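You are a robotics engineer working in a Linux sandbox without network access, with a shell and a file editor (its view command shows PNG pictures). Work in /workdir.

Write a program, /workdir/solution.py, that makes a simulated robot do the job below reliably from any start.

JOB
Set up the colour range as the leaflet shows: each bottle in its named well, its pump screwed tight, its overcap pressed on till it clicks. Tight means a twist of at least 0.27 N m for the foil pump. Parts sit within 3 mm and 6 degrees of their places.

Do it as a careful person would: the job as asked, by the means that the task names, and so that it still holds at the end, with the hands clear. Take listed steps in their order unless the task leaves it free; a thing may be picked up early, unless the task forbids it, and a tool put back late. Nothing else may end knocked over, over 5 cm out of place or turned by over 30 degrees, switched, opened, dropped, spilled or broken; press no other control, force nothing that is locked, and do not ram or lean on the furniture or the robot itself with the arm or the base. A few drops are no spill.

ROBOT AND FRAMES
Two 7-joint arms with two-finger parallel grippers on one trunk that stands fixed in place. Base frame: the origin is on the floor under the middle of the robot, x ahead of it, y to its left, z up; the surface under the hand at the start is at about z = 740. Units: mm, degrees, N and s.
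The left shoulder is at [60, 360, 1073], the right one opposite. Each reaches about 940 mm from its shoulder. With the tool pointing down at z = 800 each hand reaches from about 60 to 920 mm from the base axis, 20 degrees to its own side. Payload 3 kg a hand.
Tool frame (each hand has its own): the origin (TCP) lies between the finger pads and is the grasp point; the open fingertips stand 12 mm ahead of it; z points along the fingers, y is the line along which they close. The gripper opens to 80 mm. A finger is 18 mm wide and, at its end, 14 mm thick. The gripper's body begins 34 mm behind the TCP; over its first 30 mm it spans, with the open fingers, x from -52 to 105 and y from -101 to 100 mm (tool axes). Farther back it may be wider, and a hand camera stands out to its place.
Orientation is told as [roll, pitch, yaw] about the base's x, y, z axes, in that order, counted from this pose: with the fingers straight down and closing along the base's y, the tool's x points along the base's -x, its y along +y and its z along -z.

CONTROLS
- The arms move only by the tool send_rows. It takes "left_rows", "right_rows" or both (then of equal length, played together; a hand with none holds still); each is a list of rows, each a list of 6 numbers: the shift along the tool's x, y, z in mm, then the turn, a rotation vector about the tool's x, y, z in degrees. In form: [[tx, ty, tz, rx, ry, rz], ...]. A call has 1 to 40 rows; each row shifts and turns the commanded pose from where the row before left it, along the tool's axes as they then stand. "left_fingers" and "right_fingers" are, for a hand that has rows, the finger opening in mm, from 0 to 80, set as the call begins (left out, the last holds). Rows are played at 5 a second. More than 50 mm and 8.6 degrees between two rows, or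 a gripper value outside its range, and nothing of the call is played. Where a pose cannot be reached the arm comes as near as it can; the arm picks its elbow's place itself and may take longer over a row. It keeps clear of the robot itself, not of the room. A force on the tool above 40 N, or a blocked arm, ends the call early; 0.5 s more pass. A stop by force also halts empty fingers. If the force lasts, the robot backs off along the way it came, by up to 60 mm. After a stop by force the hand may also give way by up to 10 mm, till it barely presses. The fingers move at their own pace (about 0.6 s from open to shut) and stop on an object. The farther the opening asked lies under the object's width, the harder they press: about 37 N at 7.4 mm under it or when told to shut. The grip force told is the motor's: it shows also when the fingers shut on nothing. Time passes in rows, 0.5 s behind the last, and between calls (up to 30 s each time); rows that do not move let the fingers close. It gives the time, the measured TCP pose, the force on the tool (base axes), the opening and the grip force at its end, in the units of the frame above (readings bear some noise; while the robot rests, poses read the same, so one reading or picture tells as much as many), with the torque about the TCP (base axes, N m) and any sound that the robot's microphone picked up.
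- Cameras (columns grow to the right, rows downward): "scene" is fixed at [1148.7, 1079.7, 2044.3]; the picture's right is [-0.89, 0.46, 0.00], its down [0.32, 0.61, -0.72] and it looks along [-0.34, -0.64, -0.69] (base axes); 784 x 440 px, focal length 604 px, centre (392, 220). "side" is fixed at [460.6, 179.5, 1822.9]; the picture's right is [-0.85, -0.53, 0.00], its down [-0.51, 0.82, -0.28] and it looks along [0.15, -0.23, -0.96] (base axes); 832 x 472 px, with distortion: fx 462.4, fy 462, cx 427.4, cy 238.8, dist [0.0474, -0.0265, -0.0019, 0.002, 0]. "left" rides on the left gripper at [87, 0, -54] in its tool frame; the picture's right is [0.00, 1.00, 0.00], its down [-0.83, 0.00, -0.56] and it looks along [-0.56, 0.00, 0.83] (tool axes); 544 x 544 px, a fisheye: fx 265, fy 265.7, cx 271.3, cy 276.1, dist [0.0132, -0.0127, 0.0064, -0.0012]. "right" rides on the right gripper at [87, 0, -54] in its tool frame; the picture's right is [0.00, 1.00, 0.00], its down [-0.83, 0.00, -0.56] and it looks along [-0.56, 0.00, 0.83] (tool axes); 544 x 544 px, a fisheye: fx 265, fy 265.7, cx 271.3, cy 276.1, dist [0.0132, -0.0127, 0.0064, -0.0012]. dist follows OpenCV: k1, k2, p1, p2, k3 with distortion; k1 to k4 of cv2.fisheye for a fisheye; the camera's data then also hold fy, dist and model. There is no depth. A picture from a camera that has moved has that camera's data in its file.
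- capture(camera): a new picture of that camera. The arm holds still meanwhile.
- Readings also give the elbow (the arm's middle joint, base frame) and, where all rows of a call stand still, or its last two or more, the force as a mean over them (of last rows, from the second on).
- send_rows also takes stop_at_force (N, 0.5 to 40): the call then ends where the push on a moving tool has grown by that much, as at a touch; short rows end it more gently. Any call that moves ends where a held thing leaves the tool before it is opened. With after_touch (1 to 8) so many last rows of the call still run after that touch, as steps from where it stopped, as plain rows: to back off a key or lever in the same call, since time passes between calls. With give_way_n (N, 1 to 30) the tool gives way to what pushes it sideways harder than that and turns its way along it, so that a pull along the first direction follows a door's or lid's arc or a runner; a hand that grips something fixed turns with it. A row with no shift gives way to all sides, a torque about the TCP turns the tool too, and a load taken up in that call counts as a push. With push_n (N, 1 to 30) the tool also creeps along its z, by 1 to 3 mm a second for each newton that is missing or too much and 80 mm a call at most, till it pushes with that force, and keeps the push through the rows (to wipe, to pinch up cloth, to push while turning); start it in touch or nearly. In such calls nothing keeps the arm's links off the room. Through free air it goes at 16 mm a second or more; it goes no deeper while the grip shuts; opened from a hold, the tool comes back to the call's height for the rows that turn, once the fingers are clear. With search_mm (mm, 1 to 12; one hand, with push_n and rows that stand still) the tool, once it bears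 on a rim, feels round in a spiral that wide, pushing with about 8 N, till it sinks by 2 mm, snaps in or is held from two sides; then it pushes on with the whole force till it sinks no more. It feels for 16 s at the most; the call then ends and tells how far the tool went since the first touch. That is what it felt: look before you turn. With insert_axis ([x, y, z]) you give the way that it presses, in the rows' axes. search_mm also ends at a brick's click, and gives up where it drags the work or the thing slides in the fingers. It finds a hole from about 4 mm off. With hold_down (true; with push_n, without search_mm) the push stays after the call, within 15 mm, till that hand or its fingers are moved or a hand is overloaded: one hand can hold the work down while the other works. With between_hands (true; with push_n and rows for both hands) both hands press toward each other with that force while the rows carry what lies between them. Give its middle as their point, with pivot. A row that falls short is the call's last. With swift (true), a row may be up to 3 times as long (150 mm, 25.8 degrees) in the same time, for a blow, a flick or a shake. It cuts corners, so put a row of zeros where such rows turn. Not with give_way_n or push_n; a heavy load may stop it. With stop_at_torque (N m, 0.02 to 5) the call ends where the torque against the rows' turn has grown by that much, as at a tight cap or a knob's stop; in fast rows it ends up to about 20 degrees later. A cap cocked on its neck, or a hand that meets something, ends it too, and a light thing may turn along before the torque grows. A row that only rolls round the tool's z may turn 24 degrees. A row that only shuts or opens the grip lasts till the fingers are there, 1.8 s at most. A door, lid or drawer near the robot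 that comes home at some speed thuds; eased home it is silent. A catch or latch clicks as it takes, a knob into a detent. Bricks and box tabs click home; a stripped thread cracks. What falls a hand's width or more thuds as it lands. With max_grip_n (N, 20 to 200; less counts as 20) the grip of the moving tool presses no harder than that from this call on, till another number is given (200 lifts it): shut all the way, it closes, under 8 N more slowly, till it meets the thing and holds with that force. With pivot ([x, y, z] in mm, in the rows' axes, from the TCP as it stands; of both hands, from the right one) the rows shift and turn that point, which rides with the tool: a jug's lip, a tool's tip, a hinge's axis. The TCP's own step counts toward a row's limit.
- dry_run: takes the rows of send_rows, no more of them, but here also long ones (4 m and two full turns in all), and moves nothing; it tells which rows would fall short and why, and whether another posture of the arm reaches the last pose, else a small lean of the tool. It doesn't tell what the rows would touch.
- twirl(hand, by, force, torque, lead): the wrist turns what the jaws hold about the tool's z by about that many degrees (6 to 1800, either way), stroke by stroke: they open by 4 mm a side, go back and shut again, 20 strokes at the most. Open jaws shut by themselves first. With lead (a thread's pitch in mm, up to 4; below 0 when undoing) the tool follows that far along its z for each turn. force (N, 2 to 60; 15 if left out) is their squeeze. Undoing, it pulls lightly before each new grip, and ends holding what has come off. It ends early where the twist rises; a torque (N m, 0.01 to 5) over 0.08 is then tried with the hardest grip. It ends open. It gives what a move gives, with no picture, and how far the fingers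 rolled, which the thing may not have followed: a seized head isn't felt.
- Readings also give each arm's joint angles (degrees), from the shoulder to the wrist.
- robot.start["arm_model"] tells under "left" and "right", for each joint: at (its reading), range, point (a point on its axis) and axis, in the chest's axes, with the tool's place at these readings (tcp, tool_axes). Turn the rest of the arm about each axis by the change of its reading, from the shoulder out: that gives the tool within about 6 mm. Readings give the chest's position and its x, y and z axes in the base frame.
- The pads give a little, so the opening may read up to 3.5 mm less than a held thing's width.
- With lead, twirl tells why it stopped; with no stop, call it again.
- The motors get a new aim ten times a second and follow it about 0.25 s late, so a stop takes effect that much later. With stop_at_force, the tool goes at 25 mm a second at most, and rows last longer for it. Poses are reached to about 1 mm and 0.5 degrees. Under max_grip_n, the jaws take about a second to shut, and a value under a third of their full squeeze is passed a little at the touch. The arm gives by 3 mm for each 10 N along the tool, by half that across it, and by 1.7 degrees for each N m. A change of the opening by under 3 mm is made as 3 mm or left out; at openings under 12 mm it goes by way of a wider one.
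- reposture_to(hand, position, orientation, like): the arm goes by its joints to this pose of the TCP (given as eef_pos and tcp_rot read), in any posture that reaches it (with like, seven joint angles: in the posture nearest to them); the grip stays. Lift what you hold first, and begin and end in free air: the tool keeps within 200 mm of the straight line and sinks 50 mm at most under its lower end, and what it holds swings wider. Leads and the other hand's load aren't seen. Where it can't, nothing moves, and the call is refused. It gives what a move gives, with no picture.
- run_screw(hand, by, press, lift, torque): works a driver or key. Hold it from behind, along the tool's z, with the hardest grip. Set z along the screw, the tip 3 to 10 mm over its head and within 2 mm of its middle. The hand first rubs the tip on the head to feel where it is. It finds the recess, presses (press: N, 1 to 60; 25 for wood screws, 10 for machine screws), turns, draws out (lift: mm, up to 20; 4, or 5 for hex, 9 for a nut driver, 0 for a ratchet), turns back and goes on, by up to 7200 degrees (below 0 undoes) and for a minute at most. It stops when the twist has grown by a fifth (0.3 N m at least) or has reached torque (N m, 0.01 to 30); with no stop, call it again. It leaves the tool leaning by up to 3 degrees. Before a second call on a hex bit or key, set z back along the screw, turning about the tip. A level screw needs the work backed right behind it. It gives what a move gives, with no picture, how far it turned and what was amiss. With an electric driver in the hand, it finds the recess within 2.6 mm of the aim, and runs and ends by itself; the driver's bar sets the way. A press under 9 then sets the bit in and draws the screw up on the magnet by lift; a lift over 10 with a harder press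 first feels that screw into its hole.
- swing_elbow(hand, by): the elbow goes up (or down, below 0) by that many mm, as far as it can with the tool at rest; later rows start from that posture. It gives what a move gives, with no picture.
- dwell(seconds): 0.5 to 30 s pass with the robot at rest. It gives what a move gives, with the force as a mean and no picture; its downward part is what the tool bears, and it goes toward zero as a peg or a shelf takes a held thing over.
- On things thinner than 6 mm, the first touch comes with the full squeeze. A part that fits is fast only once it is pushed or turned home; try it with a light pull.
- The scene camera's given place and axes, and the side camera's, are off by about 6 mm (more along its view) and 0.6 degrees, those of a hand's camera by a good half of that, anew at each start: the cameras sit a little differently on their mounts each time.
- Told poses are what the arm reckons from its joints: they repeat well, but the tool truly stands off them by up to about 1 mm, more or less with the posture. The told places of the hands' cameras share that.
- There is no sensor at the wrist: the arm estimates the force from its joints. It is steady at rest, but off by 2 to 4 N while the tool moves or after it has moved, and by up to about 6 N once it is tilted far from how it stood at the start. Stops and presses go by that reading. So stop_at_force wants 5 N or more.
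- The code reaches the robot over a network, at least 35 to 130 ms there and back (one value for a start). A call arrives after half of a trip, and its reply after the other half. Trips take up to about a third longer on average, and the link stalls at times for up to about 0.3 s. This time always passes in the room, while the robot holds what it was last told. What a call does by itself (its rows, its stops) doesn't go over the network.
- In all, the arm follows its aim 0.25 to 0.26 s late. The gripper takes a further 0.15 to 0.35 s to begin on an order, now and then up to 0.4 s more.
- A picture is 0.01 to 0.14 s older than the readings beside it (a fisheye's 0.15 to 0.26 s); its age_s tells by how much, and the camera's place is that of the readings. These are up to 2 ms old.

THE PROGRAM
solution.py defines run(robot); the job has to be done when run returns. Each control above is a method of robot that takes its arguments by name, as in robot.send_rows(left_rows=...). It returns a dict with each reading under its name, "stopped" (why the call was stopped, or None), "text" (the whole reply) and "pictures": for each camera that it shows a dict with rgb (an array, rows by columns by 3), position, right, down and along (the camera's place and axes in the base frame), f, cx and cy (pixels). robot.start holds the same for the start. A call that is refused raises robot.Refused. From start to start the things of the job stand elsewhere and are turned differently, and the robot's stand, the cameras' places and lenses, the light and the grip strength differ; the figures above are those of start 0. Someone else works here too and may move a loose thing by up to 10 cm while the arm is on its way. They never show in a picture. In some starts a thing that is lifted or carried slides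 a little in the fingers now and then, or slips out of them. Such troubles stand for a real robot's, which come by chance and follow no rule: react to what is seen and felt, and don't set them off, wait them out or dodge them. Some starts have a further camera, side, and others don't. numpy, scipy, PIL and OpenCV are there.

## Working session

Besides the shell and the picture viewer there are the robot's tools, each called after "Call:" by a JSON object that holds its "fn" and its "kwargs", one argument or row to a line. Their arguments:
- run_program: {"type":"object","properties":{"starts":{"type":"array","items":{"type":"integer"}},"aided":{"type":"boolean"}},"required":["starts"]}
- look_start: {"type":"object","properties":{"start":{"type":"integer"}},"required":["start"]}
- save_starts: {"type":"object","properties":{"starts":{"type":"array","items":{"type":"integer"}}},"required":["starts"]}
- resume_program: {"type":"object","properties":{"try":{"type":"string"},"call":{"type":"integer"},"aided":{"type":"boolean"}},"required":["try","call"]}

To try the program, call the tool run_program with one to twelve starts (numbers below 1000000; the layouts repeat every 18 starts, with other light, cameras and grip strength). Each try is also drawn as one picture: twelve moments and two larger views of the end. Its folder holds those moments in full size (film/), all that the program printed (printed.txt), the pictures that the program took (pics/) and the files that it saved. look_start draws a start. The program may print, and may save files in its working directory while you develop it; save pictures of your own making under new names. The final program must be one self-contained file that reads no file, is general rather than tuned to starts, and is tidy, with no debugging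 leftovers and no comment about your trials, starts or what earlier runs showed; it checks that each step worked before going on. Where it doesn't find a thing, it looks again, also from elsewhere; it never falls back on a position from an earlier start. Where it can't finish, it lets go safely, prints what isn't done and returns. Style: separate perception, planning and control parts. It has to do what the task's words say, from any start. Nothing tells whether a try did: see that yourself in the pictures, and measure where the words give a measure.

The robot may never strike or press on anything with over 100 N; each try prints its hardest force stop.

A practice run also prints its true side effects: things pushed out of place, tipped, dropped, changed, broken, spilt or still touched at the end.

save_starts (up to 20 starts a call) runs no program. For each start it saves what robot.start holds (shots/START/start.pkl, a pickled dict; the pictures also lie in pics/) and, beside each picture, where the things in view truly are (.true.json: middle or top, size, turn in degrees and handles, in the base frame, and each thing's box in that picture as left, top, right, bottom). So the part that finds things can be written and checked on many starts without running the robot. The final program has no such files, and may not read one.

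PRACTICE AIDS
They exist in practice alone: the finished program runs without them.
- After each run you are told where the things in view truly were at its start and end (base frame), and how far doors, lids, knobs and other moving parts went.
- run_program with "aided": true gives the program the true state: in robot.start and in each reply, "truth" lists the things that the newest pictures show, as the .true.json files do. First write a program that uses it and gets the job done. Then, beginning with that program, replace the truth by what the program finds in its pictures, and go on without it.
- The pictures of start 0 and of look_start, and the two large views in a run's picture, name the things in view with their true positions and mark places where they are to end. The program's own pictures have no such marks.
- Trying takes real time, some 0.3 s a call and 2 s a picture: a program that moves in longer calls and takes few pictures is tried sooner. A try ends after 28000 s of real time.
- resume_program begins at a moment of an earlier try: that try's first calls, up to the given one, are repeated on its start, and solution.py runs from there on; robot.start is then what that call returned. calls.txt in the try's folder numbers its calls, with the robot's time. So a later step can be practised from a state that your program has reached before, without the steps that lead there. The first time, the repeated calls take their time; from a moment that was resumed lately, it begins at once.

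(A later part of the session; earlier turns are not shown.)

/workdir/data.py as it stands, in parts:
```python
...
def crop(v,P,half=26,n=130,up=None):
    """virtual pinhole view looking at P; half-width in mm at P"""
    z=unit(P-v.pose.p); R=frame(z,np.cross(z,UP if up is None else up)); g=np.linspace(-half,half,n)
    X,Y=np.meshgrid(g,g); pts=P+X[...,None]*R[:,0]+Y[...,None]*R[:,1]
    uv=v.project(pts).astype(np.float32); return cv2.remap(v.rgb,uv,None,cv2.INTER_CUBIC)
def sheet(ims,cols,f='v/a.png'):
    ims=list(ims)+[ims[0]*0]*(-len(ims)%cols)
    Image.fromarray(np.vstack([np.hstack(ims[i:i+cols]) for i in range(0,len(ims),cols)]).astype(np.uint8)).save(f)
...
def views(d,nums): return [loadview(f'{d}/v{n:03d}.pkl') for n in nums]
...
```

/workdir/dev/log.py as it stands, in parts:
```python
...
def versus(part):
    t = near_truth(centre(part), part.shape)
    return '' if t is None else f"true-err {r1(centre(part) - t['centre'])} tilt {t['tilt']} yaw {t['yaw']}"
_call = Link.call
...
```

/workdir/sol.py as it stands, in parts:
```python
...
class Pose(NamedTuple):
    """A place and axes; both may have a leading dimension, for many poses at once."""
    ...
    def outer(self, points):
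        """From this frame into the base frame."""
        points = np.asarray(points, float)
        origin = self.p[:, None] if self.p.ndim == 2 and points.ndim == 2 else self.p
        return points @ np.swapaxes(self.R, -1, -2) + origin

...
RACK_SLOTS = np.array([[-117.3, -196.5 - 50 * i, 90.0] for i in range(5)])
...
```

```bash
cd /workdir; sed -n '117,137p' runs/020_start7/log.txt | sed -E 's/ t [0-9.]+ / /; s/ q7 -?[0-9]+//; s/true-err/te/; s/ Tz -?[0-9.]+//' | cut -c1-190; cat src/b2_parts.py; sed -n '1,59p' src/b2b_contour.py
```

```text
   refit blue bottle@[501.3, 281.5, 812.5]ax[0.0, 0.0, 1.0] moved [-2.2, 5.3, 0.0] q 0.22 te [-2.7, 5.5, 0.5] tilt 0 yaw 12.0
   154 r 3  p [501.3, 281.5, 900.2] r [  0. -15. 105.] F [-3.0, 0.8, -0.3] w 41.7 g 0.1  
   pic 32 right
   refit blue bottle@[501.5, 282.1, 812.5]ax[0.0, 0.0, 1.0] moved [0.2, 0.6, 0.0] q 0.26 te [-2.5, 6.1, 0.5] tilt 0 yaw 12.0
   157 r 3  p [501.2, 282.6, 899.5] r [  0. -15. 105.] F [-3.3, 2.2, -2.5] w 41.7 g 0.1  
   158 r 3  p [501.6, 282.2, 899.9] r [  0. -15. 105.] F [-1.6, 0.8, -0.7] w 41.7 g 0.0  
   159 r 7 {'force': 7.0} p [502.7, 281.4, 870.4] r [  0. -15. 105.] F [-2.6, -0.4, 1.5] w 41.7 g 0.1  
   160 r 5 {'n': 200.0, 'fingers': 0.0} p [502.6, 281.4, 870.6] r [  0. -15. 105.] F [-2.7, 0.3, 1.5] w 21.9 g 42.5  
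   161 r 2  p [501.9, 282.0, 890.2] r [  0. -15. 105.] F [-0.9, 2.3, 1.0] w 21.9 g 43.1 te [-2.3, 5.9, 0.1] tilt 0 yaw 12.0 
>> insert blue
   163 r 7  p [501.5, 281.7, 1035.9] r [  0. -15. 105.] F [-0.9, 2.3, -1.2] w 21.9 g 43.1 te [-1.7, 6.5, -0.2] tilt 0 yaw 12.0 
   164 r 11  p [604.9, -30.6, 1034.5] r [ -0. -15. 105.] F [-2.1, 1.3, -0.4] w 21.8 g 42.8 te [-2.3, 6.8, -0.6] tilt 0 yaw 12.0 
   pic 33 right
   167 r 11  p [604.5, -31.2, 907.8] r [  0. -14. 105.] F [-1.0, 1.3, -0.9] w 21.8 g 43.7 te [-1.7, 6.4, -0.3] tilt 1 yaw 12.0 
   pic 34 right
   170 r 3  p [604.5, -31.1, 907.6] r [  0. -15. 105.] F [-1.2, 1.2, -0.6] w 21.8 g 43.0 te [-2.0, 5.9, 0.5] tilt 1 yaw 12.0 
   171 r 3  p [605.3, -30.2, 907.4] r [  0. -15. 105.] F [-0.6, 1.9, 0.2] w 21.8 g 43.1 te [-2.2, 6.8, 0.3] tilt 1 yaw 12.0 
   172 r 3  p [603.6, -30.1, 907.4] r [ -0. -15. 106.] F [-2.3, 1.3, -0.2] w 21.8 g 42.9 te [-2.2, 6.8, 0.3] tilt 0 yaw 12.0 
   173 r 9 {'force': 7.0} p [604.5, -29.8, 879.1] r [ -0. -15. 106.] F [-2.7, 0.8, 5.2] w 21.8 g 42.8 te [-1.4, 4.0, -0.0] tilt 2 yaw 12.0 
   174 r 2  p [604.4, -29.9, 879.1] r [ -0. -15. 106.] F [-1.8, 0.6, 1.0] w 21.8 g 43.0 te [-1.4, 4.0, -0.0] tilt 3 yaw 12.0 
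>> let_stand blue


# Circles on each shape that show as edges: place along the axis, radius, and the way its face looks (0: any).
RIMS = {"bottle": ((0.5, 18.2, -1), (125, 10.8, 0)),
        "pump": ((0, 13.5, -1), (21, 13.2, 1), (44, 7.8, 1)),
        "overcap": ((0, 11.4, 0), (28, 11.2, 0))}
SHARP, MEDIUM, SOFT = 0.8, 1.1, 1.7


def outline(shape, feet, axes, eye, spacing):
    """The edges that the shape shows to the eye at each of many poses: points, tangents and weights."""
    feet, axes = feet[:, None], axes[:, None]
    depth = dot(feet - eye, axes)
    offset = feet - eye - depth[..., None] * axes
    away, distance = unit(offset), np.linalg.norm(offset, axis=-1) + 1e-6
    sideways = np.cross(axes, away)
    pieces = []
    for a, b, ra, rb in shape.sections:
        count = max(1, round((b - a) / spacing * (0.4 if ra < 3 else 1)))
        share = (np.arange(count) + 0.5) / count
        along, radius, slope = a + share * (b - a), ra + share * (rb - ra), (rb - ra) / (b - a)
        cosine = (slope * (depth + along) - radius) / distance
        sine = np.sqrt(np.clip(1 - cosine ** 2, 0, 1))
        weight = np.minimum(1, 3 * sine) * np.minimum(1, 1.5 * distance / np.hypot(distance, depth + along))
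        for sign in (1, -1):
            out = np.clip(cosine, -1, 1)[..., None] * away + sign * sine[..., None] * sideways
            pieces.append((feet + along[:, None] * axes + radius[:, None] * out, axes + slope * out, weight))
    for along, radius, facing in RIMS.get(shape.name, ()):
        count = max(6, round(math.tau * radius / spacing))
        angle = (np.arange(count) + 0.5) * math.tau / count
        out = np.cos(angle)[:, None] * away + np.sin(angle)[:, None] * sideways
        wall_shows = distance * np.cos(angle) + radius < 0
        face_shows = (facing or along - shape.top / 2) * (depth + along) < 0
        weight = np.where(wall_shows != face_shows, 1.0, 0.4 * (face_shows | (facing == 0)))
        pieces.append((feet + along * axes + radius * out, np.cross(axes, out), weight))
    return [np.concatenate(piece, 1) for piece in zip(*pieces)]


def supports(shape, feet, axes, views, spacing=5.0, blur=SOFT):
    """For each pose and each point of the outline: how well the views bear it out, and how much they weigh."""
    axes = np.broadcast_to(axes, feet.shape)
    middles = feet + axes * shape.top / 2
    count = outline(shape, feet[:1], axes[:1], np.zeros(3), spacing)[2].shape[1]
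    total, weight = np.zeros((len(feet), count)), np.full((len(feet), count), 0.3)
    for view in views:
        distance = np.linalg.norm(middles - view.pose.p, axis=1)
        near = np.flatnonzero(distance < 470)
        near = near[view.sees(view.project(middles[near]))]
        if len(near):
            points, tangents, weights = outline(shape, feet[near], axes[near], view.pose.p, spacing)
            support, seen = view.support(points, tangents, blur)
            weights = weights * seen * np.minimum(300 / distance[near, None], 3) ** 2
            total[near] += weights * np.maximum(support, -0.15)
            weight[near] += weights
    return total / weight, weight


def evidence(*arguments, **options):
    """How well the views bear out a shape at each pose, from about 0 to 1."""
    support, weight = supports(*arguments, **options)
    return (support * weight).sum(1) / weight.sum(1)


def climb(score, start, spans, rounds=4, count=5):
    """The best point of ever finer grids round the start, and its score."""
    best, spans = np.array(start, float), np.array(spans, float)
    for _ in range(rounds):
        points = best + grid(*(np.linspace(-span, span, count if span else 1) for span in spans))
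        scores = score(points)
        best, spans = points[scores.argmax()], spans * 0.55
    return best, scores.max()


def resting(world, shape, lying, places):
    """Feet and axes of parts at rest; each row of places is the middle's x and y, and the axis's bearing."""
    middles = np.c_[places[:, :2], np.zeros(len(places))]
    if not lying:
        return middles + world.ground(middles)[:, None] * UP, np.tile(UP, (len(places), 1))
    axes = heading(places[:, 2])
    return middles + (world.ground(middles) + shape.radius)[:, None] * UP - axes * shape.top / 2, axes


def peaks(scores, size, count):
    """Indices of the highest local maxima."""
    tops = np.argwhere(scores == ndimage.maximum_filter(scores, size))
    return tops[np.argsort(-scores[tuple(tops.T)])[:count]]


def candidates(world, shape, lying, views, area):
    """Rough places (x, y, bearing) within an area of the station where the views suggest such a part."""
    cell = 3.5
    xs, ys = np.arange(area.x0, area.x1, cell), np.arange(area.y0, area.y1, cell)
    local = grid(xs, ys, [0])
    spots = world.station.outer(local)
    free = TABLE.holds(local) & ~RACK.holds(local) & ~world.under_leaflet(spots)
    for part in world.parts:
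        free &= part.distance(spots) > part.shape.radius
    if not lying:
        scores = np.zeros(len(spots))
        scores[free] = evidence(shape, *resting(world, shape, False, spots[free]), views, shape.top / 5, SOFT)
        return spots.reshape(len(xs), len(ys), 3)[tuple(peaks(scores.reshape(len(xs), -1), 9, 14).T)]
    # A lying part shows as two parallel edges: score thin slices of its longest section, then add them up along it.
    a, b, radius, _ = max(shape.sections, key=lambda section: section[1] - section[0])
    piece = Shape("slice", ((-1, 1, radius, radius),))
    middles = spots[free] * [1, 1, 0] + (world.ground(spots[free]) + shape.radius)[:, None] * UP
    bearings = np.arange(0, 180, 7.5 if b - a > 50 else 15)
    maps, sides = [], np.zeros((len(spots), 2), np.float32)
    for angle in bearings:
        sides[free] = supports(piece, middles, heading(angle) @ world.station.R.T, views, blur=SOFT)[0]
        steps = np.linspace(-0.45, 0.45, 21)[:, None] * (b - a) / cell * heading(angle)[:2]
        kernel = np.histogram2d(*steps.T, bins=[np.arange(-15.5, 16)] * 2)[0] / len(steps)
        maps.append(cv2.filter2D(sides.reshape(len(xs), len(ys), 2), -1, kernel).min(-1))
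    k, i, j = peaks(np.array(maps), (3, 5, 5), 400).T
    flips, slides = grid((0, 180), np.linspace(-0.3, 0.3, 9) * (b - a) + (shape.top - a - b) / 2).T
    angles = bearings[k, None] + flips + bearing(world.station.R[:, 0])
    places = np.dstack([(spots[i * len(ys) + j, None] + heading(angles) * slides[:, None])[..., :2], angles])
    scores = evidence(shape, *resting(world, shape, True, places.reshape(-1, 3)), views, 9, SOFT).reshape(len(k), -1)
    places, chosen = places[np.arange(len(k)), scores.argmax(1)], []
    for place in places[np.argsort(-scores.max(1))]:
        if sum(np.linalg.norm(place[:2] - other[:2]) < 15 for other in chosen) < 2:
            chosen.append(place)
    return chosen[:24]


def find_parts(world, shape, lying, views, area, most):
    """So many parts at the most, not yet known, that lie or stand in the area, with their certainty; the surest first."""
    def score(places):
        return evidence(shape, *resting(world, shape, lying, places), views, 9, SOFT)

    fits, found = [], []
    for place in candidates(world, shape, lying, views, area):
        place, _ = climb(score, place, [5, 5, (25 if shape is CAP else 7) * lying], 3)
        (foot,), (axis,) = resting(world, shape, lying, place[None])
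        fits.append(refit(Part(shape, foot, axis), views, 3.0, world.parts))
    for part, certainty in sorted(fits, key=lambda fit: -fit[1]):
        if not any(part.overlaps(other) for other in world.parts + [fit[0] for fit in found]):
            found.append((part, certainty))
    return found[:most]


# The exact profile of each shape, as corners (place along the axis, radius) from its foot to its top.
PROFILES = {
    BOTTLE: np.array([(0, 0), (0, 14.5), (0.9, 16.7), (2.4, 17.8), (4.5, 18.2), (95, 18.2), (99, 17.6), (102, 16),
                      (104.5, 13.6), (106, 10.8), (125, 10.8), (125, 8.8), (124, 8.8)]),
    PUMP: np.array([(-102, 0), (-102, 1.9), (0, 1.9), (0, 13.3), (20, 13.3), (20, 9.7), (29.5, 9.7), (29.5, 7.7),
                    (44.5, 7.7), (44.5, 0)]),
    CAP: np.array([(1, 10.3), (0, 10.3), (0, 11.4), (28, 11.4), (28, 0)])}


def hides(part, points, eye):
    """Whether the part's body lies between each point and the eye."""
    sight = points[:, None] + unit(eye - points)[:, None] * np.geomspace(1.5, 250, 34)[:, None] - part.foot
    along = sight @ part.axis
    profile = PROFILES[part.shape][1:-2] if part.shape is BOTTLE else PROFILES[part.shape][1 + (part.shape is CAP):-1]
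    radius = np.interp(along, *profile.T, left=0, right=0)
    return (np.linalg.norm(sight - along[..., None] * part.axis, axis=-1) < radius - 0.3).any(1)


def contour(part, eye, spacing):
    """The edges that the part shows to the eye: points, the short step along the edge at each, and weights."""
    profile = PROFILES[part.shape]
    axes = frame(part.axis, eye - part.foot + 1e-3 * across(part.axis))
    distance, _, height = (eye - part.foot) @ axes
    spans = np.diff(profile, axis=0)
    normals = unit(spans[:, ::-1] * [-1, 1])    # along the axis, and away from it

    def facing(face, along, radius, cosine):
        return normals[face, 0] * (height - along) + normals[face, 1] * (distance * cosine - radius)

    def place(along, radius, angle):
        return np.stack([radius * np.cos(angle), radius * np.sin(angle), along + 0 * angle], -1)

    pieces = []
    for face, span in enumerate(spans):
        along, radius = profile[face]
        if face:
            count = math.ceil(math.tau * radius / spacing)
            angle = (np.arange(count) + 0.5) * math.tau / count
            fronts = sum(facing(f, along, radius, np.cos(angle)) > 0 for f in (face - 1, face))
            crease = 0.5 * (normals[face - 1] @ normals[face] < 0.3)
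            weight = np.choose(fronts, [crease * (part.shape is CAP), 1.0, crease])
            pieces.append((place(along, radius, angle), place(0, math.tau * radius / count, angle + math.pi / 2), weight))
        cosine = -facing(face, along, radius, 0) / (normals[face, 1] * distance + 1e-9)
        if abs(cosine) < 1:
            count = math.ceil(np.linalg.norm(span) / spacing)
            along, radius = (profile[face] + span * (np.arange(count)[:, None] + 0.5) / count).T
            for angle in np.outer([1, -1], np.full(count, math.acos(cosine))):
                pieces.append((place(along, radius, angle), place(*span / count, angle), np.ones(count)))
    points, steps, weights = (np.concatenate(piece) for piece in zip(*pieces))
    points, steps = points @ axes.T + part.foot, steps @ axes.T
    shown = (weights > 0) & ((part.shape is CAP) | ~hides(part, points, eye))
    return points[shown], steps[shown], weights[shown]


class Tracing:
    """A part's contour in some views, to score small moves of it. Other parts hide it, and so does a floor."""
```

```bash
cd /workdir; sed -n '1,125p' src/b1_view.py; cat data.py
```

```text
# ======================================================================================
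# Perception: pictures, the station, the cameras' mounts, and the parts
# ======================================================================================

class View:
    """A picture with its camera. Of a hand's camera, it also knows what the hand itself hides."""

    def __init__(self, picture, tool=None, opening=80.0, load=None):
        self.rgb = np.ascontiguousarray(picture["rgb"])
        axes = np.array([picture["right"], picture["down"], picture["along"]], float).T
        self.told = Pose(np.array(picture["position"], float), Rotation.from_matrix(axes).as_matrix())
        self.pose = self.told
        self.tool = tool
        self.loads = [] if load is None else [load.carried_by(tool)]
        self.focal = np.array([picture["f"], picture.get("fy", picture["f"])])
        self.centre = np.array([picture["cx"], picture["cy"]])
        self.fisheye = picture.get("model") == "fisheye"
        self.distortion = np.array(picture.get("dist", np.zeros(5)), float)
        self.valid = self._unhidden(opening)
        self._edges = {}

    def mounted(self, error):
        """The camera's pose, given how it is shifted (mm) and turned (degrees) on its mount."""
        return Pose(self.told.outer(error[:3]), self.told.R @ Rotation.from_rotvec(error[3:], degrees=True).as_matrix())

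    def from_tool(self):
        """The same view, told in the tool's frame, with nothing held in the way."""
        view = copy.copy(self)
        view.pose, view.loads = Pose(self.tool.inner(self.pose.p), self.tool.R.T @ self.pose.R), []
        return view

    def project(self, points, pose=None):
        local = (self.pose if pose is None else pose).inner(points)
        x, y, z, k = local[..., 0], local[..., 1], local[..., 2], self.distortion
        if self.fisheye:
            off_axis = np.hypot(x, y) + 1e-9
            angle = np.arctan2(off_axis, z)
            square = np.minimum(angle * angle, 2.5)
            scale = angle * (1 + square * (k[0] + square * (k[1] + square * (k[2] + square * k[3])))) / off_axis
        else:
            z = np.maximum(z, 1.0)
            square = np.minimum((x * x + y * y) / (z * z), 1.5)
            scale = (1 + square * (k[0] + square * k[1])) / z
        return np.stack([x * scale, y * scale], -1) * self.focal + self.centre

    def _unhidden(self, opening):
        valid = np.full(self.rgb.shape[:2], 1, np.uint8)
        if self.fisheye:
            rim = ndimage.binary_opening(self.rgb.max(2) < 6, iterations=2, border_value=1)
            rows, columns = np.indices(valid.shape)
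            valid[rim & (np.hypot(columns - self.centre[0], rows - self.centre[1]) > 270)] = 0
            valid = cv2.erode(valid, np.ones((9, 9), np.uint8))
        if self.tool is not None:
            for block in finger_blocks(opening):
                corners = self.project(self.tool.outer(grid(*block)))
                cv2.fillConvexPoly(valid, cv2.convexHull(corners.astype(np.int32)), 0)
            palm = self.project(self.tool.outer(grid([20], np.linspace(-200, 200, 41), [-33])))
            cv2.fillPoly(valid, [np.vstack([palm, [[900, 900], [-400, 900]]]).astype(np.int32)], 0)
            valid = cv2.erode(valid, np.ones((11, 11), np.uint8))
        valid[[0, -1]] = 0
        valid[:, [0, -1]] = 0
        return valid

    def sees(self, pixels):
        cells = np.rint(pixels).astype(np.intp)
        height, width = self.valid.shape
        return self.valid[np.clip(cells[..., 1], 0, height - 1), np.clip(cells[..., 0], 0, width - 1)] > 0

    @staticmethod
    def sample(image, pixels):
        """The image's values at pixel places of any shape."""
        flat = pixels.reshape(-1, 2).astype(np.float32)
        block = np.zeros((-(-len(flat) // 1024) * 1024, 2), np.float32)
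        block[:len(flat)] = flat
        values = cv2.remap(image, block.reshape(-1, 1024, 2), None, cv2.INTER_LINEAR, borderMode=cv2.BORDER_REPLICATE)
        return values.reshape(-1, *image.shape[2:])[:len(flat)].reshape(*pixels.shape[:-1], *image.shape[2:])

    def grey(self, blur=0.7):
        return cv2.GaussianBlur(self.rgb.astype(np.float32).mean(2), (0, 0), blur)

    def edges(self, blur):
        """Each pixel's edge as a vector at twice its normal's angle; its length is up to 1, faint or strong."""
        if blur not in self._edges:
            smooth = cv2.GaussianBlur(np.sqrt(self.rgb.astype(np.float32) + 12), (0, 0), blur)
            dx, dy = cv2.Scharr(smooth, -1, 1, 0), cv2.Scharr(smooth, -1, 0, 1)
            doubled = np.stack([(dx * dx - dy * dy).sum(2), (2 * dx * dy).sum(2)], -1)
            strength = np.sqrt(np.linalg.norm(doubled, axis=-1)) + 1e-6
            grain = np.quantile(strength[self.valid > 0], 0.3)
            nearby = cv2.GaussianBlur(cv2.dilate(strength, np.ones((5, 5), np.uint8)), (0, 0), 1.0)
            self._edges[blur] = doubled / (strength * (np.maximum(nearby, strength) + 4 * grain))[..., None]
        return self._edges[blur]

    def support(self, points, tangents, blur):
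        """How well the picture shows an edge along each tangent (-1 to 1), and which points it can see."""
        pixels = self.project(points)
        along = self.project(points + tangents) - pixels
        edge = self.sample(self.edges(blur), pixels)
        x, y = along[..., 0], along[..., 1]
        return (edge[..., 0] * (y * y - x * x) - edge[..., 1] * 2 * x * y) / (x * x + y * y + 1e-9), self.sees(pixels)


def plinth_pattern(yaw, cell):
    """The plinth's top as seen from above: bright, with dark wells, on a dark mat."""
    x, y = np.meshgrid(np.arange(-140, 141, cell), np.arange(-196, 197, cell), indexing="ij")
    local = np.stack([x, y, np.zeros_like(x)], -1) @ turn(UP, yaw)
    in_well = (np.linalg.norm(local[..., None, :] - WELLS, axis=-1) < WELL_RADIUS).any(-1)
    return (PLINTH.holds(local) & ~in_well).astype(np.float32), PLINTH.holds(local, 14).astype(np.float32)


def locate_station(views):
    """The rough pose of the station, or None: where the views best match the plinth's pattern."""
    cell = 4.0
    xs, ys = np.arange(150, 1200, cell), np.arange(-800, 800, cell)
    plane = grid(xs, ys, [PLINTH_HEIGHT]).reshape(len(xs), len(ys), 3)
    flats = []
    for view in views:
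        pixels = view.project(plane)
        flats.append(np.log(view.sample(view.grey(), pixels) + 20))
    best, station = 0.0, None
    for yaw in np.arange(-27.0, 28.0, 3.0):
        pattern, mask = plinth_pattern(yaw, cell)
        matches = [cv2.matchTemplate(flat, pattern, cv2.TM_CCOEFF_NORMED, mask=mask) for flat in flats]
        matches = [ndimage.maximum_filter(np.where(np.abs(m) <= 1, m, 0), 3).clip(0) for m in matches]
from sol import *
import pickle,glob,time
from PIL import Image
np.set_printoptions(precision=1,suppress=True,linewidth=200)
SH={'display bottle':BOTTLE,'foil pump':PUMP,'pump overcap':CAP}
def truth_parts(T):
    out=[];nb=0
    for t in T:
        shape=SH.get(t['name'])
        if shape is None: continue
        c=np.array(t['centre'],float)+[0,0,.5]; axis=UP.copy() if t['tilt']<45 else -heading(t['yaw']) if shape is CAP else heading(90.*round(t['yaw']/90)%180*-1+90+(t['yaw']+45)%90-45)
        out.append(Part(shape,c-axis*(-36 if shape is PUMP else shape.top/2),axis))
        if shape is BOTTLE: out[-1].colour=WELL_NAMES[nb%5]; nb+=1
    return out
def loadview(f,mounts=None):
    r=pickle.load(open(f,'rb')); r['rgb']=np.array(Image.open(f[:-4]+'.png')); v=View(r,Pose(*r['tool']),r['width'])
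    v.pose=v.mounted((mounts or r['mounts'])[r['side']]); v.rec=r; v.tag=r['tag']; v.side=r['side']; return v
def load(d):
    cal=pickle.load(open(d+'/cal.pkl','rb')); V=[loadview(f,cal['mounts']) for f in sorted(glob.glob(d+'/v*.pkl'))]
    return World(Pose(*cal['station'])),V,truth_parts(cal['truth'])
def crop(v,P,half=26,n=130,up=None):
    """virtual pinhole view looking at P; half-width in mm at P"""
    z=unit(P-v.pose.p); R=frame(z,np.cross(z,UP if up is None else up)); g=np.linspace(-half,half,n)
    X,Y=np.meshgrid(g,g); pts=P+X[...,None]*R[:,0]+Y[...,None]*R[:,1]
    uv=v.project(pts).astype(np.float32); return cv2.remap(v.rgb,uv,None,cv2.INTER_CUBIC)
def sheet(ims,cols,f='v/a.png'):
    ims=list(ims)+[ims[0]*0]*(-len(ims)%cols)
    Image.fromarray(np.vstack([np.hstack(ims[i:i+cols]) for i in range(0,len(ims),cols)]).astype(np.uint8)).save(f)
RUNS=sorted(glob.glob('runs/019_start*'))
def overlay(v,part,half=80,n=400,spacing=3,gain=1.5,centre=None,up=None):
    P=part.middle if centre is None else centre
    z=unit(P-v.pose.p); R=frame(z,np.cross(z,UP if up is None else up)); im=crop(v,P,half,n,up).astype(float); im=np.clip((im-np.median(im))*gain+110,0,255).astype(np.uint8)
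    pts,_,w=contour(part,v.pose.p,spacing); w=w[None]; q=(pts-v.pose.p)@R; q=q[:,:2]/q[:,2:]*np.linalg.norm(P-v.pose.p)
    for (x,y),k in zip((q+half)/(2*half)*(n-1),w[0]):
        if k>0.05: cv2.circle(im,(int(round(x)),int(round(y))),1,(255,0,0) if k>0.7 else (0,255,0),-1)
    return im
def tparts(T):
    """true parts; axis from tilt/yaw only for upright or lying ones"""
    out=[]
    for t in T:
        shape=SH.get(t['name'])
        if shape is None: continue
        c=np.array(t['centre'],float); z=t['foot_top_z']
        if t['tilt']<20:
            foot=np.array([c[0],c[1],c[2]+{BOTTLE:-62,PUMP:36,CAP:-14}[shape]]); p=Part(shape,foot)
        else: p=truth_parts([t])[0]
        p.t=t; out.append(p)
    return out
def views(d,nums): return [loadview(f'{d}/v{n:03d}.pkl') for n in nums]
def nearest(v,shape,P=None):
    P=v.tool.p if P is None else P
    return min((p for p in tparts(v.rec['truth']) if p.shape is shape),key=lambda p:np.linalg.norm(p.middle[:2]-P[:2]))
```

```bash
cd /workdir; tail -8 runs/022_start7/log.txt | cut -c1-200; grep -n "refit" runs/022_start7/log.txt | grep -E "bottle" | sed -E 's/ax\[[^]]*\]//; s/true-err/te/; s/ tilt.*//' | cut -c1-150; cat src/b4_looks.py
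```

```text
   1031 r 4  t 1362.0 p [605.4, -156.9, 927.3] r [-1. -0. 81.] q7 -58 F [-3.5, 2.3, 10.8] Tz 0.23 w 0.5 g 0.0  
   1032 r 3  t 1363.2 p [604.6, -156.7, 927.1] r [-1. -0. 81.] q7 -58 F [-3.3, 1.6, 13.8] Tz 0.09 w 0.5 g 0.1  
   1033 r 3  t 1364.3 p [603.6, -156.9, 926.9] r [-1. -0. 81.] q7 -58 F [-3.4, 1.9, 16.6] Tz 0.03 w 0.5 g 0.0  
   1034 r 3  t 1365.5 p [604.4, -157.5, 925.7] r [-1. -0. 81.] q7 -58 F [-2.4, 2.9, 19.0] Tz -0.04 w 0.5 g 0.0  ['heard: snap']
   1035 r 3  t 1366.6 p [604.5, -157.6, 926.4] r [-1. -0. 81.] q7 -58 F [-2.7, 0.7, 3.9] Tz -0.02 w 0.5 g 0.2  
   1036 r 4  t 1368.0 p [604.4, -157.4, 970.0] r [-1. -0. 81.] q7 -59 F [-1.1, -1.4, 0.3] Tz 0.13 w 0.5 g 0.1  
   1038 r 15  t 1371.6 p [329.1, -430.1, 1190.4] r [ 0. -0.  0.] q7 -12 F [-3.3, 1.5, 0.4] Tz 0.06 w 0.5 g 0.1  
end; real 2398 pics 129 calls 1038
56:   refit black bottle@[476.6, 131.6, 812.5] moved [-0.8, 0.4, 0.0] q 0.38 te [-1.4, 0.6, 0.5]
59:   refit black bottle@[477.2, 131.6, 812.5] moved [0.6, 0.0, 0.0] q 0.38 te [-0.8, 0.6, 0.5]
83:   refit black bottle@[604.6, 98.9, 820.5] moved [0.3, 0.3, 0.0] q 0.35 te [-0.4, 0.9, 0.5]
90:   refit white bottle@[698.3, 345.2, 812.5] moved [0.0, -1.5, 0.0] q 0.41 te [-0.7, -0.8, 0.5]
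93:   refit white bottle@[698.3, 344.9, 812.5] moved [0.0, -0.3, 0.0] q 0.37 te [-0.7, -1.1, 0.5]
117:   refit white bottle@[603.3, 34.4, 820.5] moved [-1.0, -0.2, 0.0] q 0.32 te [-1.7, -0.6, 0.5]
124:   refit blue bottle@[502.6, 277.6, 812.5] moved [-1.0, 1.0, 0.0] q 0.31 te [-1.4, 1.6, 0.5]
127:   refit blue bottle@[502.2, 277.3, 812.5] moved [-0.3, -0.3, 0.0] q 0.33 te [-1.8, 1.3, 0.5]
151:   refit blue bottle@[605.1, -29.2, 820.5] moved [0.7, 0.3, 0.0] q 0.23 te [-0.9, 0.8, 0.5]
157:   refit amber bottle@[480.6, 68.8, 812.5] moved [0.0, 0.5, 0.0] q 0.27 te [-0.4, 0.8, 0.5]
160:   refit amber bottle@[480.6, 68.8, 812.5] moved [0.0, 0.0, 0.0] q 0.30 te [-0.4, 0.8, 0.5]
180:   refit amber bottle@[605.8, -93.0, 820.5] moved [1.5, 0.5, 0.0] q 0.21 te [0.8, 2.0, 0.5]
187:   refit clear bottle@[546.1, 398.4, 812.5] moved [-0.6, 0.6, 0.0] q 0.19 te [-0.9, 1.4, 0.5]
190:   refit clear bottle@[545.7, 398.4, 812.5] moved [-0.4, 0.0, 0.0] q 0.20 te [-1.3, 1.4, 0.5]
211:   refit clear bottle@[605.0, -157.4, 820.5] moved [0.5, 0.0, 0.0] q 0.15 te [1.0, 0.6, 0.5]
234:   refit black bottle@[604.6, 98.3, 820.5] moved [0.0, -0.5, 0.0] q 0.25 te [-0.4, 0.3, 0.5]
357:   refit blue bottle@[605.7, -28.9, 820.5] moved [0.7, 0.3, 0.0] q 0.24 te [-0.3, 1.1, 0.5]
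537:   refit clear bottle@[604.5, -159.0, 820.5] moved [-0.5, -1.6, 0.0] q 0.02 te [0.5, -1.0, 0.5]
703:   refit black bottle@[604.6, 98.8, 820.5] moved [0.0, 0.5, 0.0] q 0.33 te [-1.4, 0.8, 0.5]


# Each bottle's look against the plinth's white: how milky it is, and how much redder than blue.
TINTS = {"black": (0.07, 0.05), "white": (0.62, 0.0), "blue": (0.26, -0.7), "amber": (0.06, 0.5), "clear": (0.36, 0.0)}


def white_point(world, views):
    spots = world.station.outer(grid([27], np.linspace(-155, 155, 15), [0]))
    pixels = [view.project(spots) for view in views]
    return np.median(np.vstack([view.sample(view.rgb, at)[view.sees(at)] for view, at in zip(views, pixels)]), 0)


def tint_misfit(bottle, views, white):
    """How unlike each colour of the range the bottle looks."""
    colours = []
    for view in views:
        sideways = unit(np.cross(bottle.axis, bottle.middle - view.pose.p))
        pixels = view.project(bottle.point(np.linspace(10, 80, 8))[:, None] + np.outer([-9, -4, 4, 9], sideways))
        if np.linalg.norm(bottle.middle - view.pose.p) < 470:
            colours.append(view.sample(view.rgb, pixels)[view.sees(pixels)] / white)
    red, _, blue = np.vstack(colours).T
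    milky = np.quantile(np.minimum(red, blue) - 1.5 * np.maximum(red - blue, 0), 0.35)
    redness = math.log(np.median(red) / np.median(blue))
    return np.array([(3 * (max(milky, 0.05) - m)) ** 2 + (2 * (redness - r)) ** 2 for m, r in map(TINTS.get, WELL_NAMES)])


def name_bottles(world):
    """Shares out the colours that are not yet in the wells among the loose bottles."""
    bottles = world.all_loose(BOTTLE)
    free = [i for i, well in enumerate(world.wells) if not well.has(BOTTLE)]
    if bottles:
        for row, column in zip(*linear_sum_assignment([bottle.tints[free] for bottle in bottles])):
            bottles[row].colour = WELL_NAMES[free[column]]


def openness(cap, view):
    """How much darker than the wall an overcap's far end looks: an open end shows one wall less."""
    ray = cap.middle - view.pose.p
    onward = cap.axis * np.sign(dot(ray, cap.axis))
    sideways = unit(np.cross(onward, ray))
    below = np.cross(sideways, onward)
    below *= np.sign(dot(below, ray))
    spread = np.linspace(-7.5, 7.5, 11)[:, None, None]
    chord, depth = cap.middle + 13.5 * onward + spread * sideways, np.sqrt(10.3 ** 2 - spread ** 2) * below
    grey = view.rgb.astype(np.float32).mean(2)
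    mouth = view.sample(grey, view.project(chord + depth * np.linspace(-0.3, 0.55, 4)[:, None]))
    wall = view.sample(grey, view.project(chord + depth - onward * np.linspace(2.5, 6, 4)[:, None]))
    ground = view.sample(grey, view.project(cap.point(np.linspace(2, 26, 7))[:, None] + np.outer([-15, 15], sideways)))
    return np.clip(np.median((wall - mouth).mean(1)) / max(np.median(wall) - np.median(ground), 15), -0.15, 0.4)


def foot_is_open(cap, views):
    """Above 0 if a lying overcap's foot looks more open than its top; 0 unless both ends were seen."""
    votes = {-1: [], 1: []}
    for view in views:
        ray = cap.middle - view.pose.p
        slant = dot(unit(ray), cap.axis)
        if 0.2 < abs(slant) < 0.62 and np.linalg.norm(ray) < 330 and view.sees(view.project(cap.hulls()[0])).all():
            votes[int(np.sign(slant))].append(openness(cap, view))
    return np.median(votes[-1]) - np.median(votes[1]) if all(votes.values()) else 0.0
```

```bash
cd /workdir; python - <<'EOF'
from data import *
d='runs/022_start7'
V=views(d,[97,71,124,100,101,123])
st=Pose(*V[0].rec['station'])
ims=[crop(V[0],st.outer(RACK_SLOTS[3]),70,400), crop(V[1],st.outer(RACK_SLOTS[1]),70,400)]
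ims.append(crop(V[2],np.array([605,-29,895.]),45,400))
ims.append(crop(V[3],np.array([604,-158,860.]),70,400))
ims.append(crop(V[4],np.array([604,-158,860.]),70,400))
ims.append(crop(V[5],np.array([605,-29,910.]),45,400))
sheet(ims,3)
EOF
```

```text
(no output)
```

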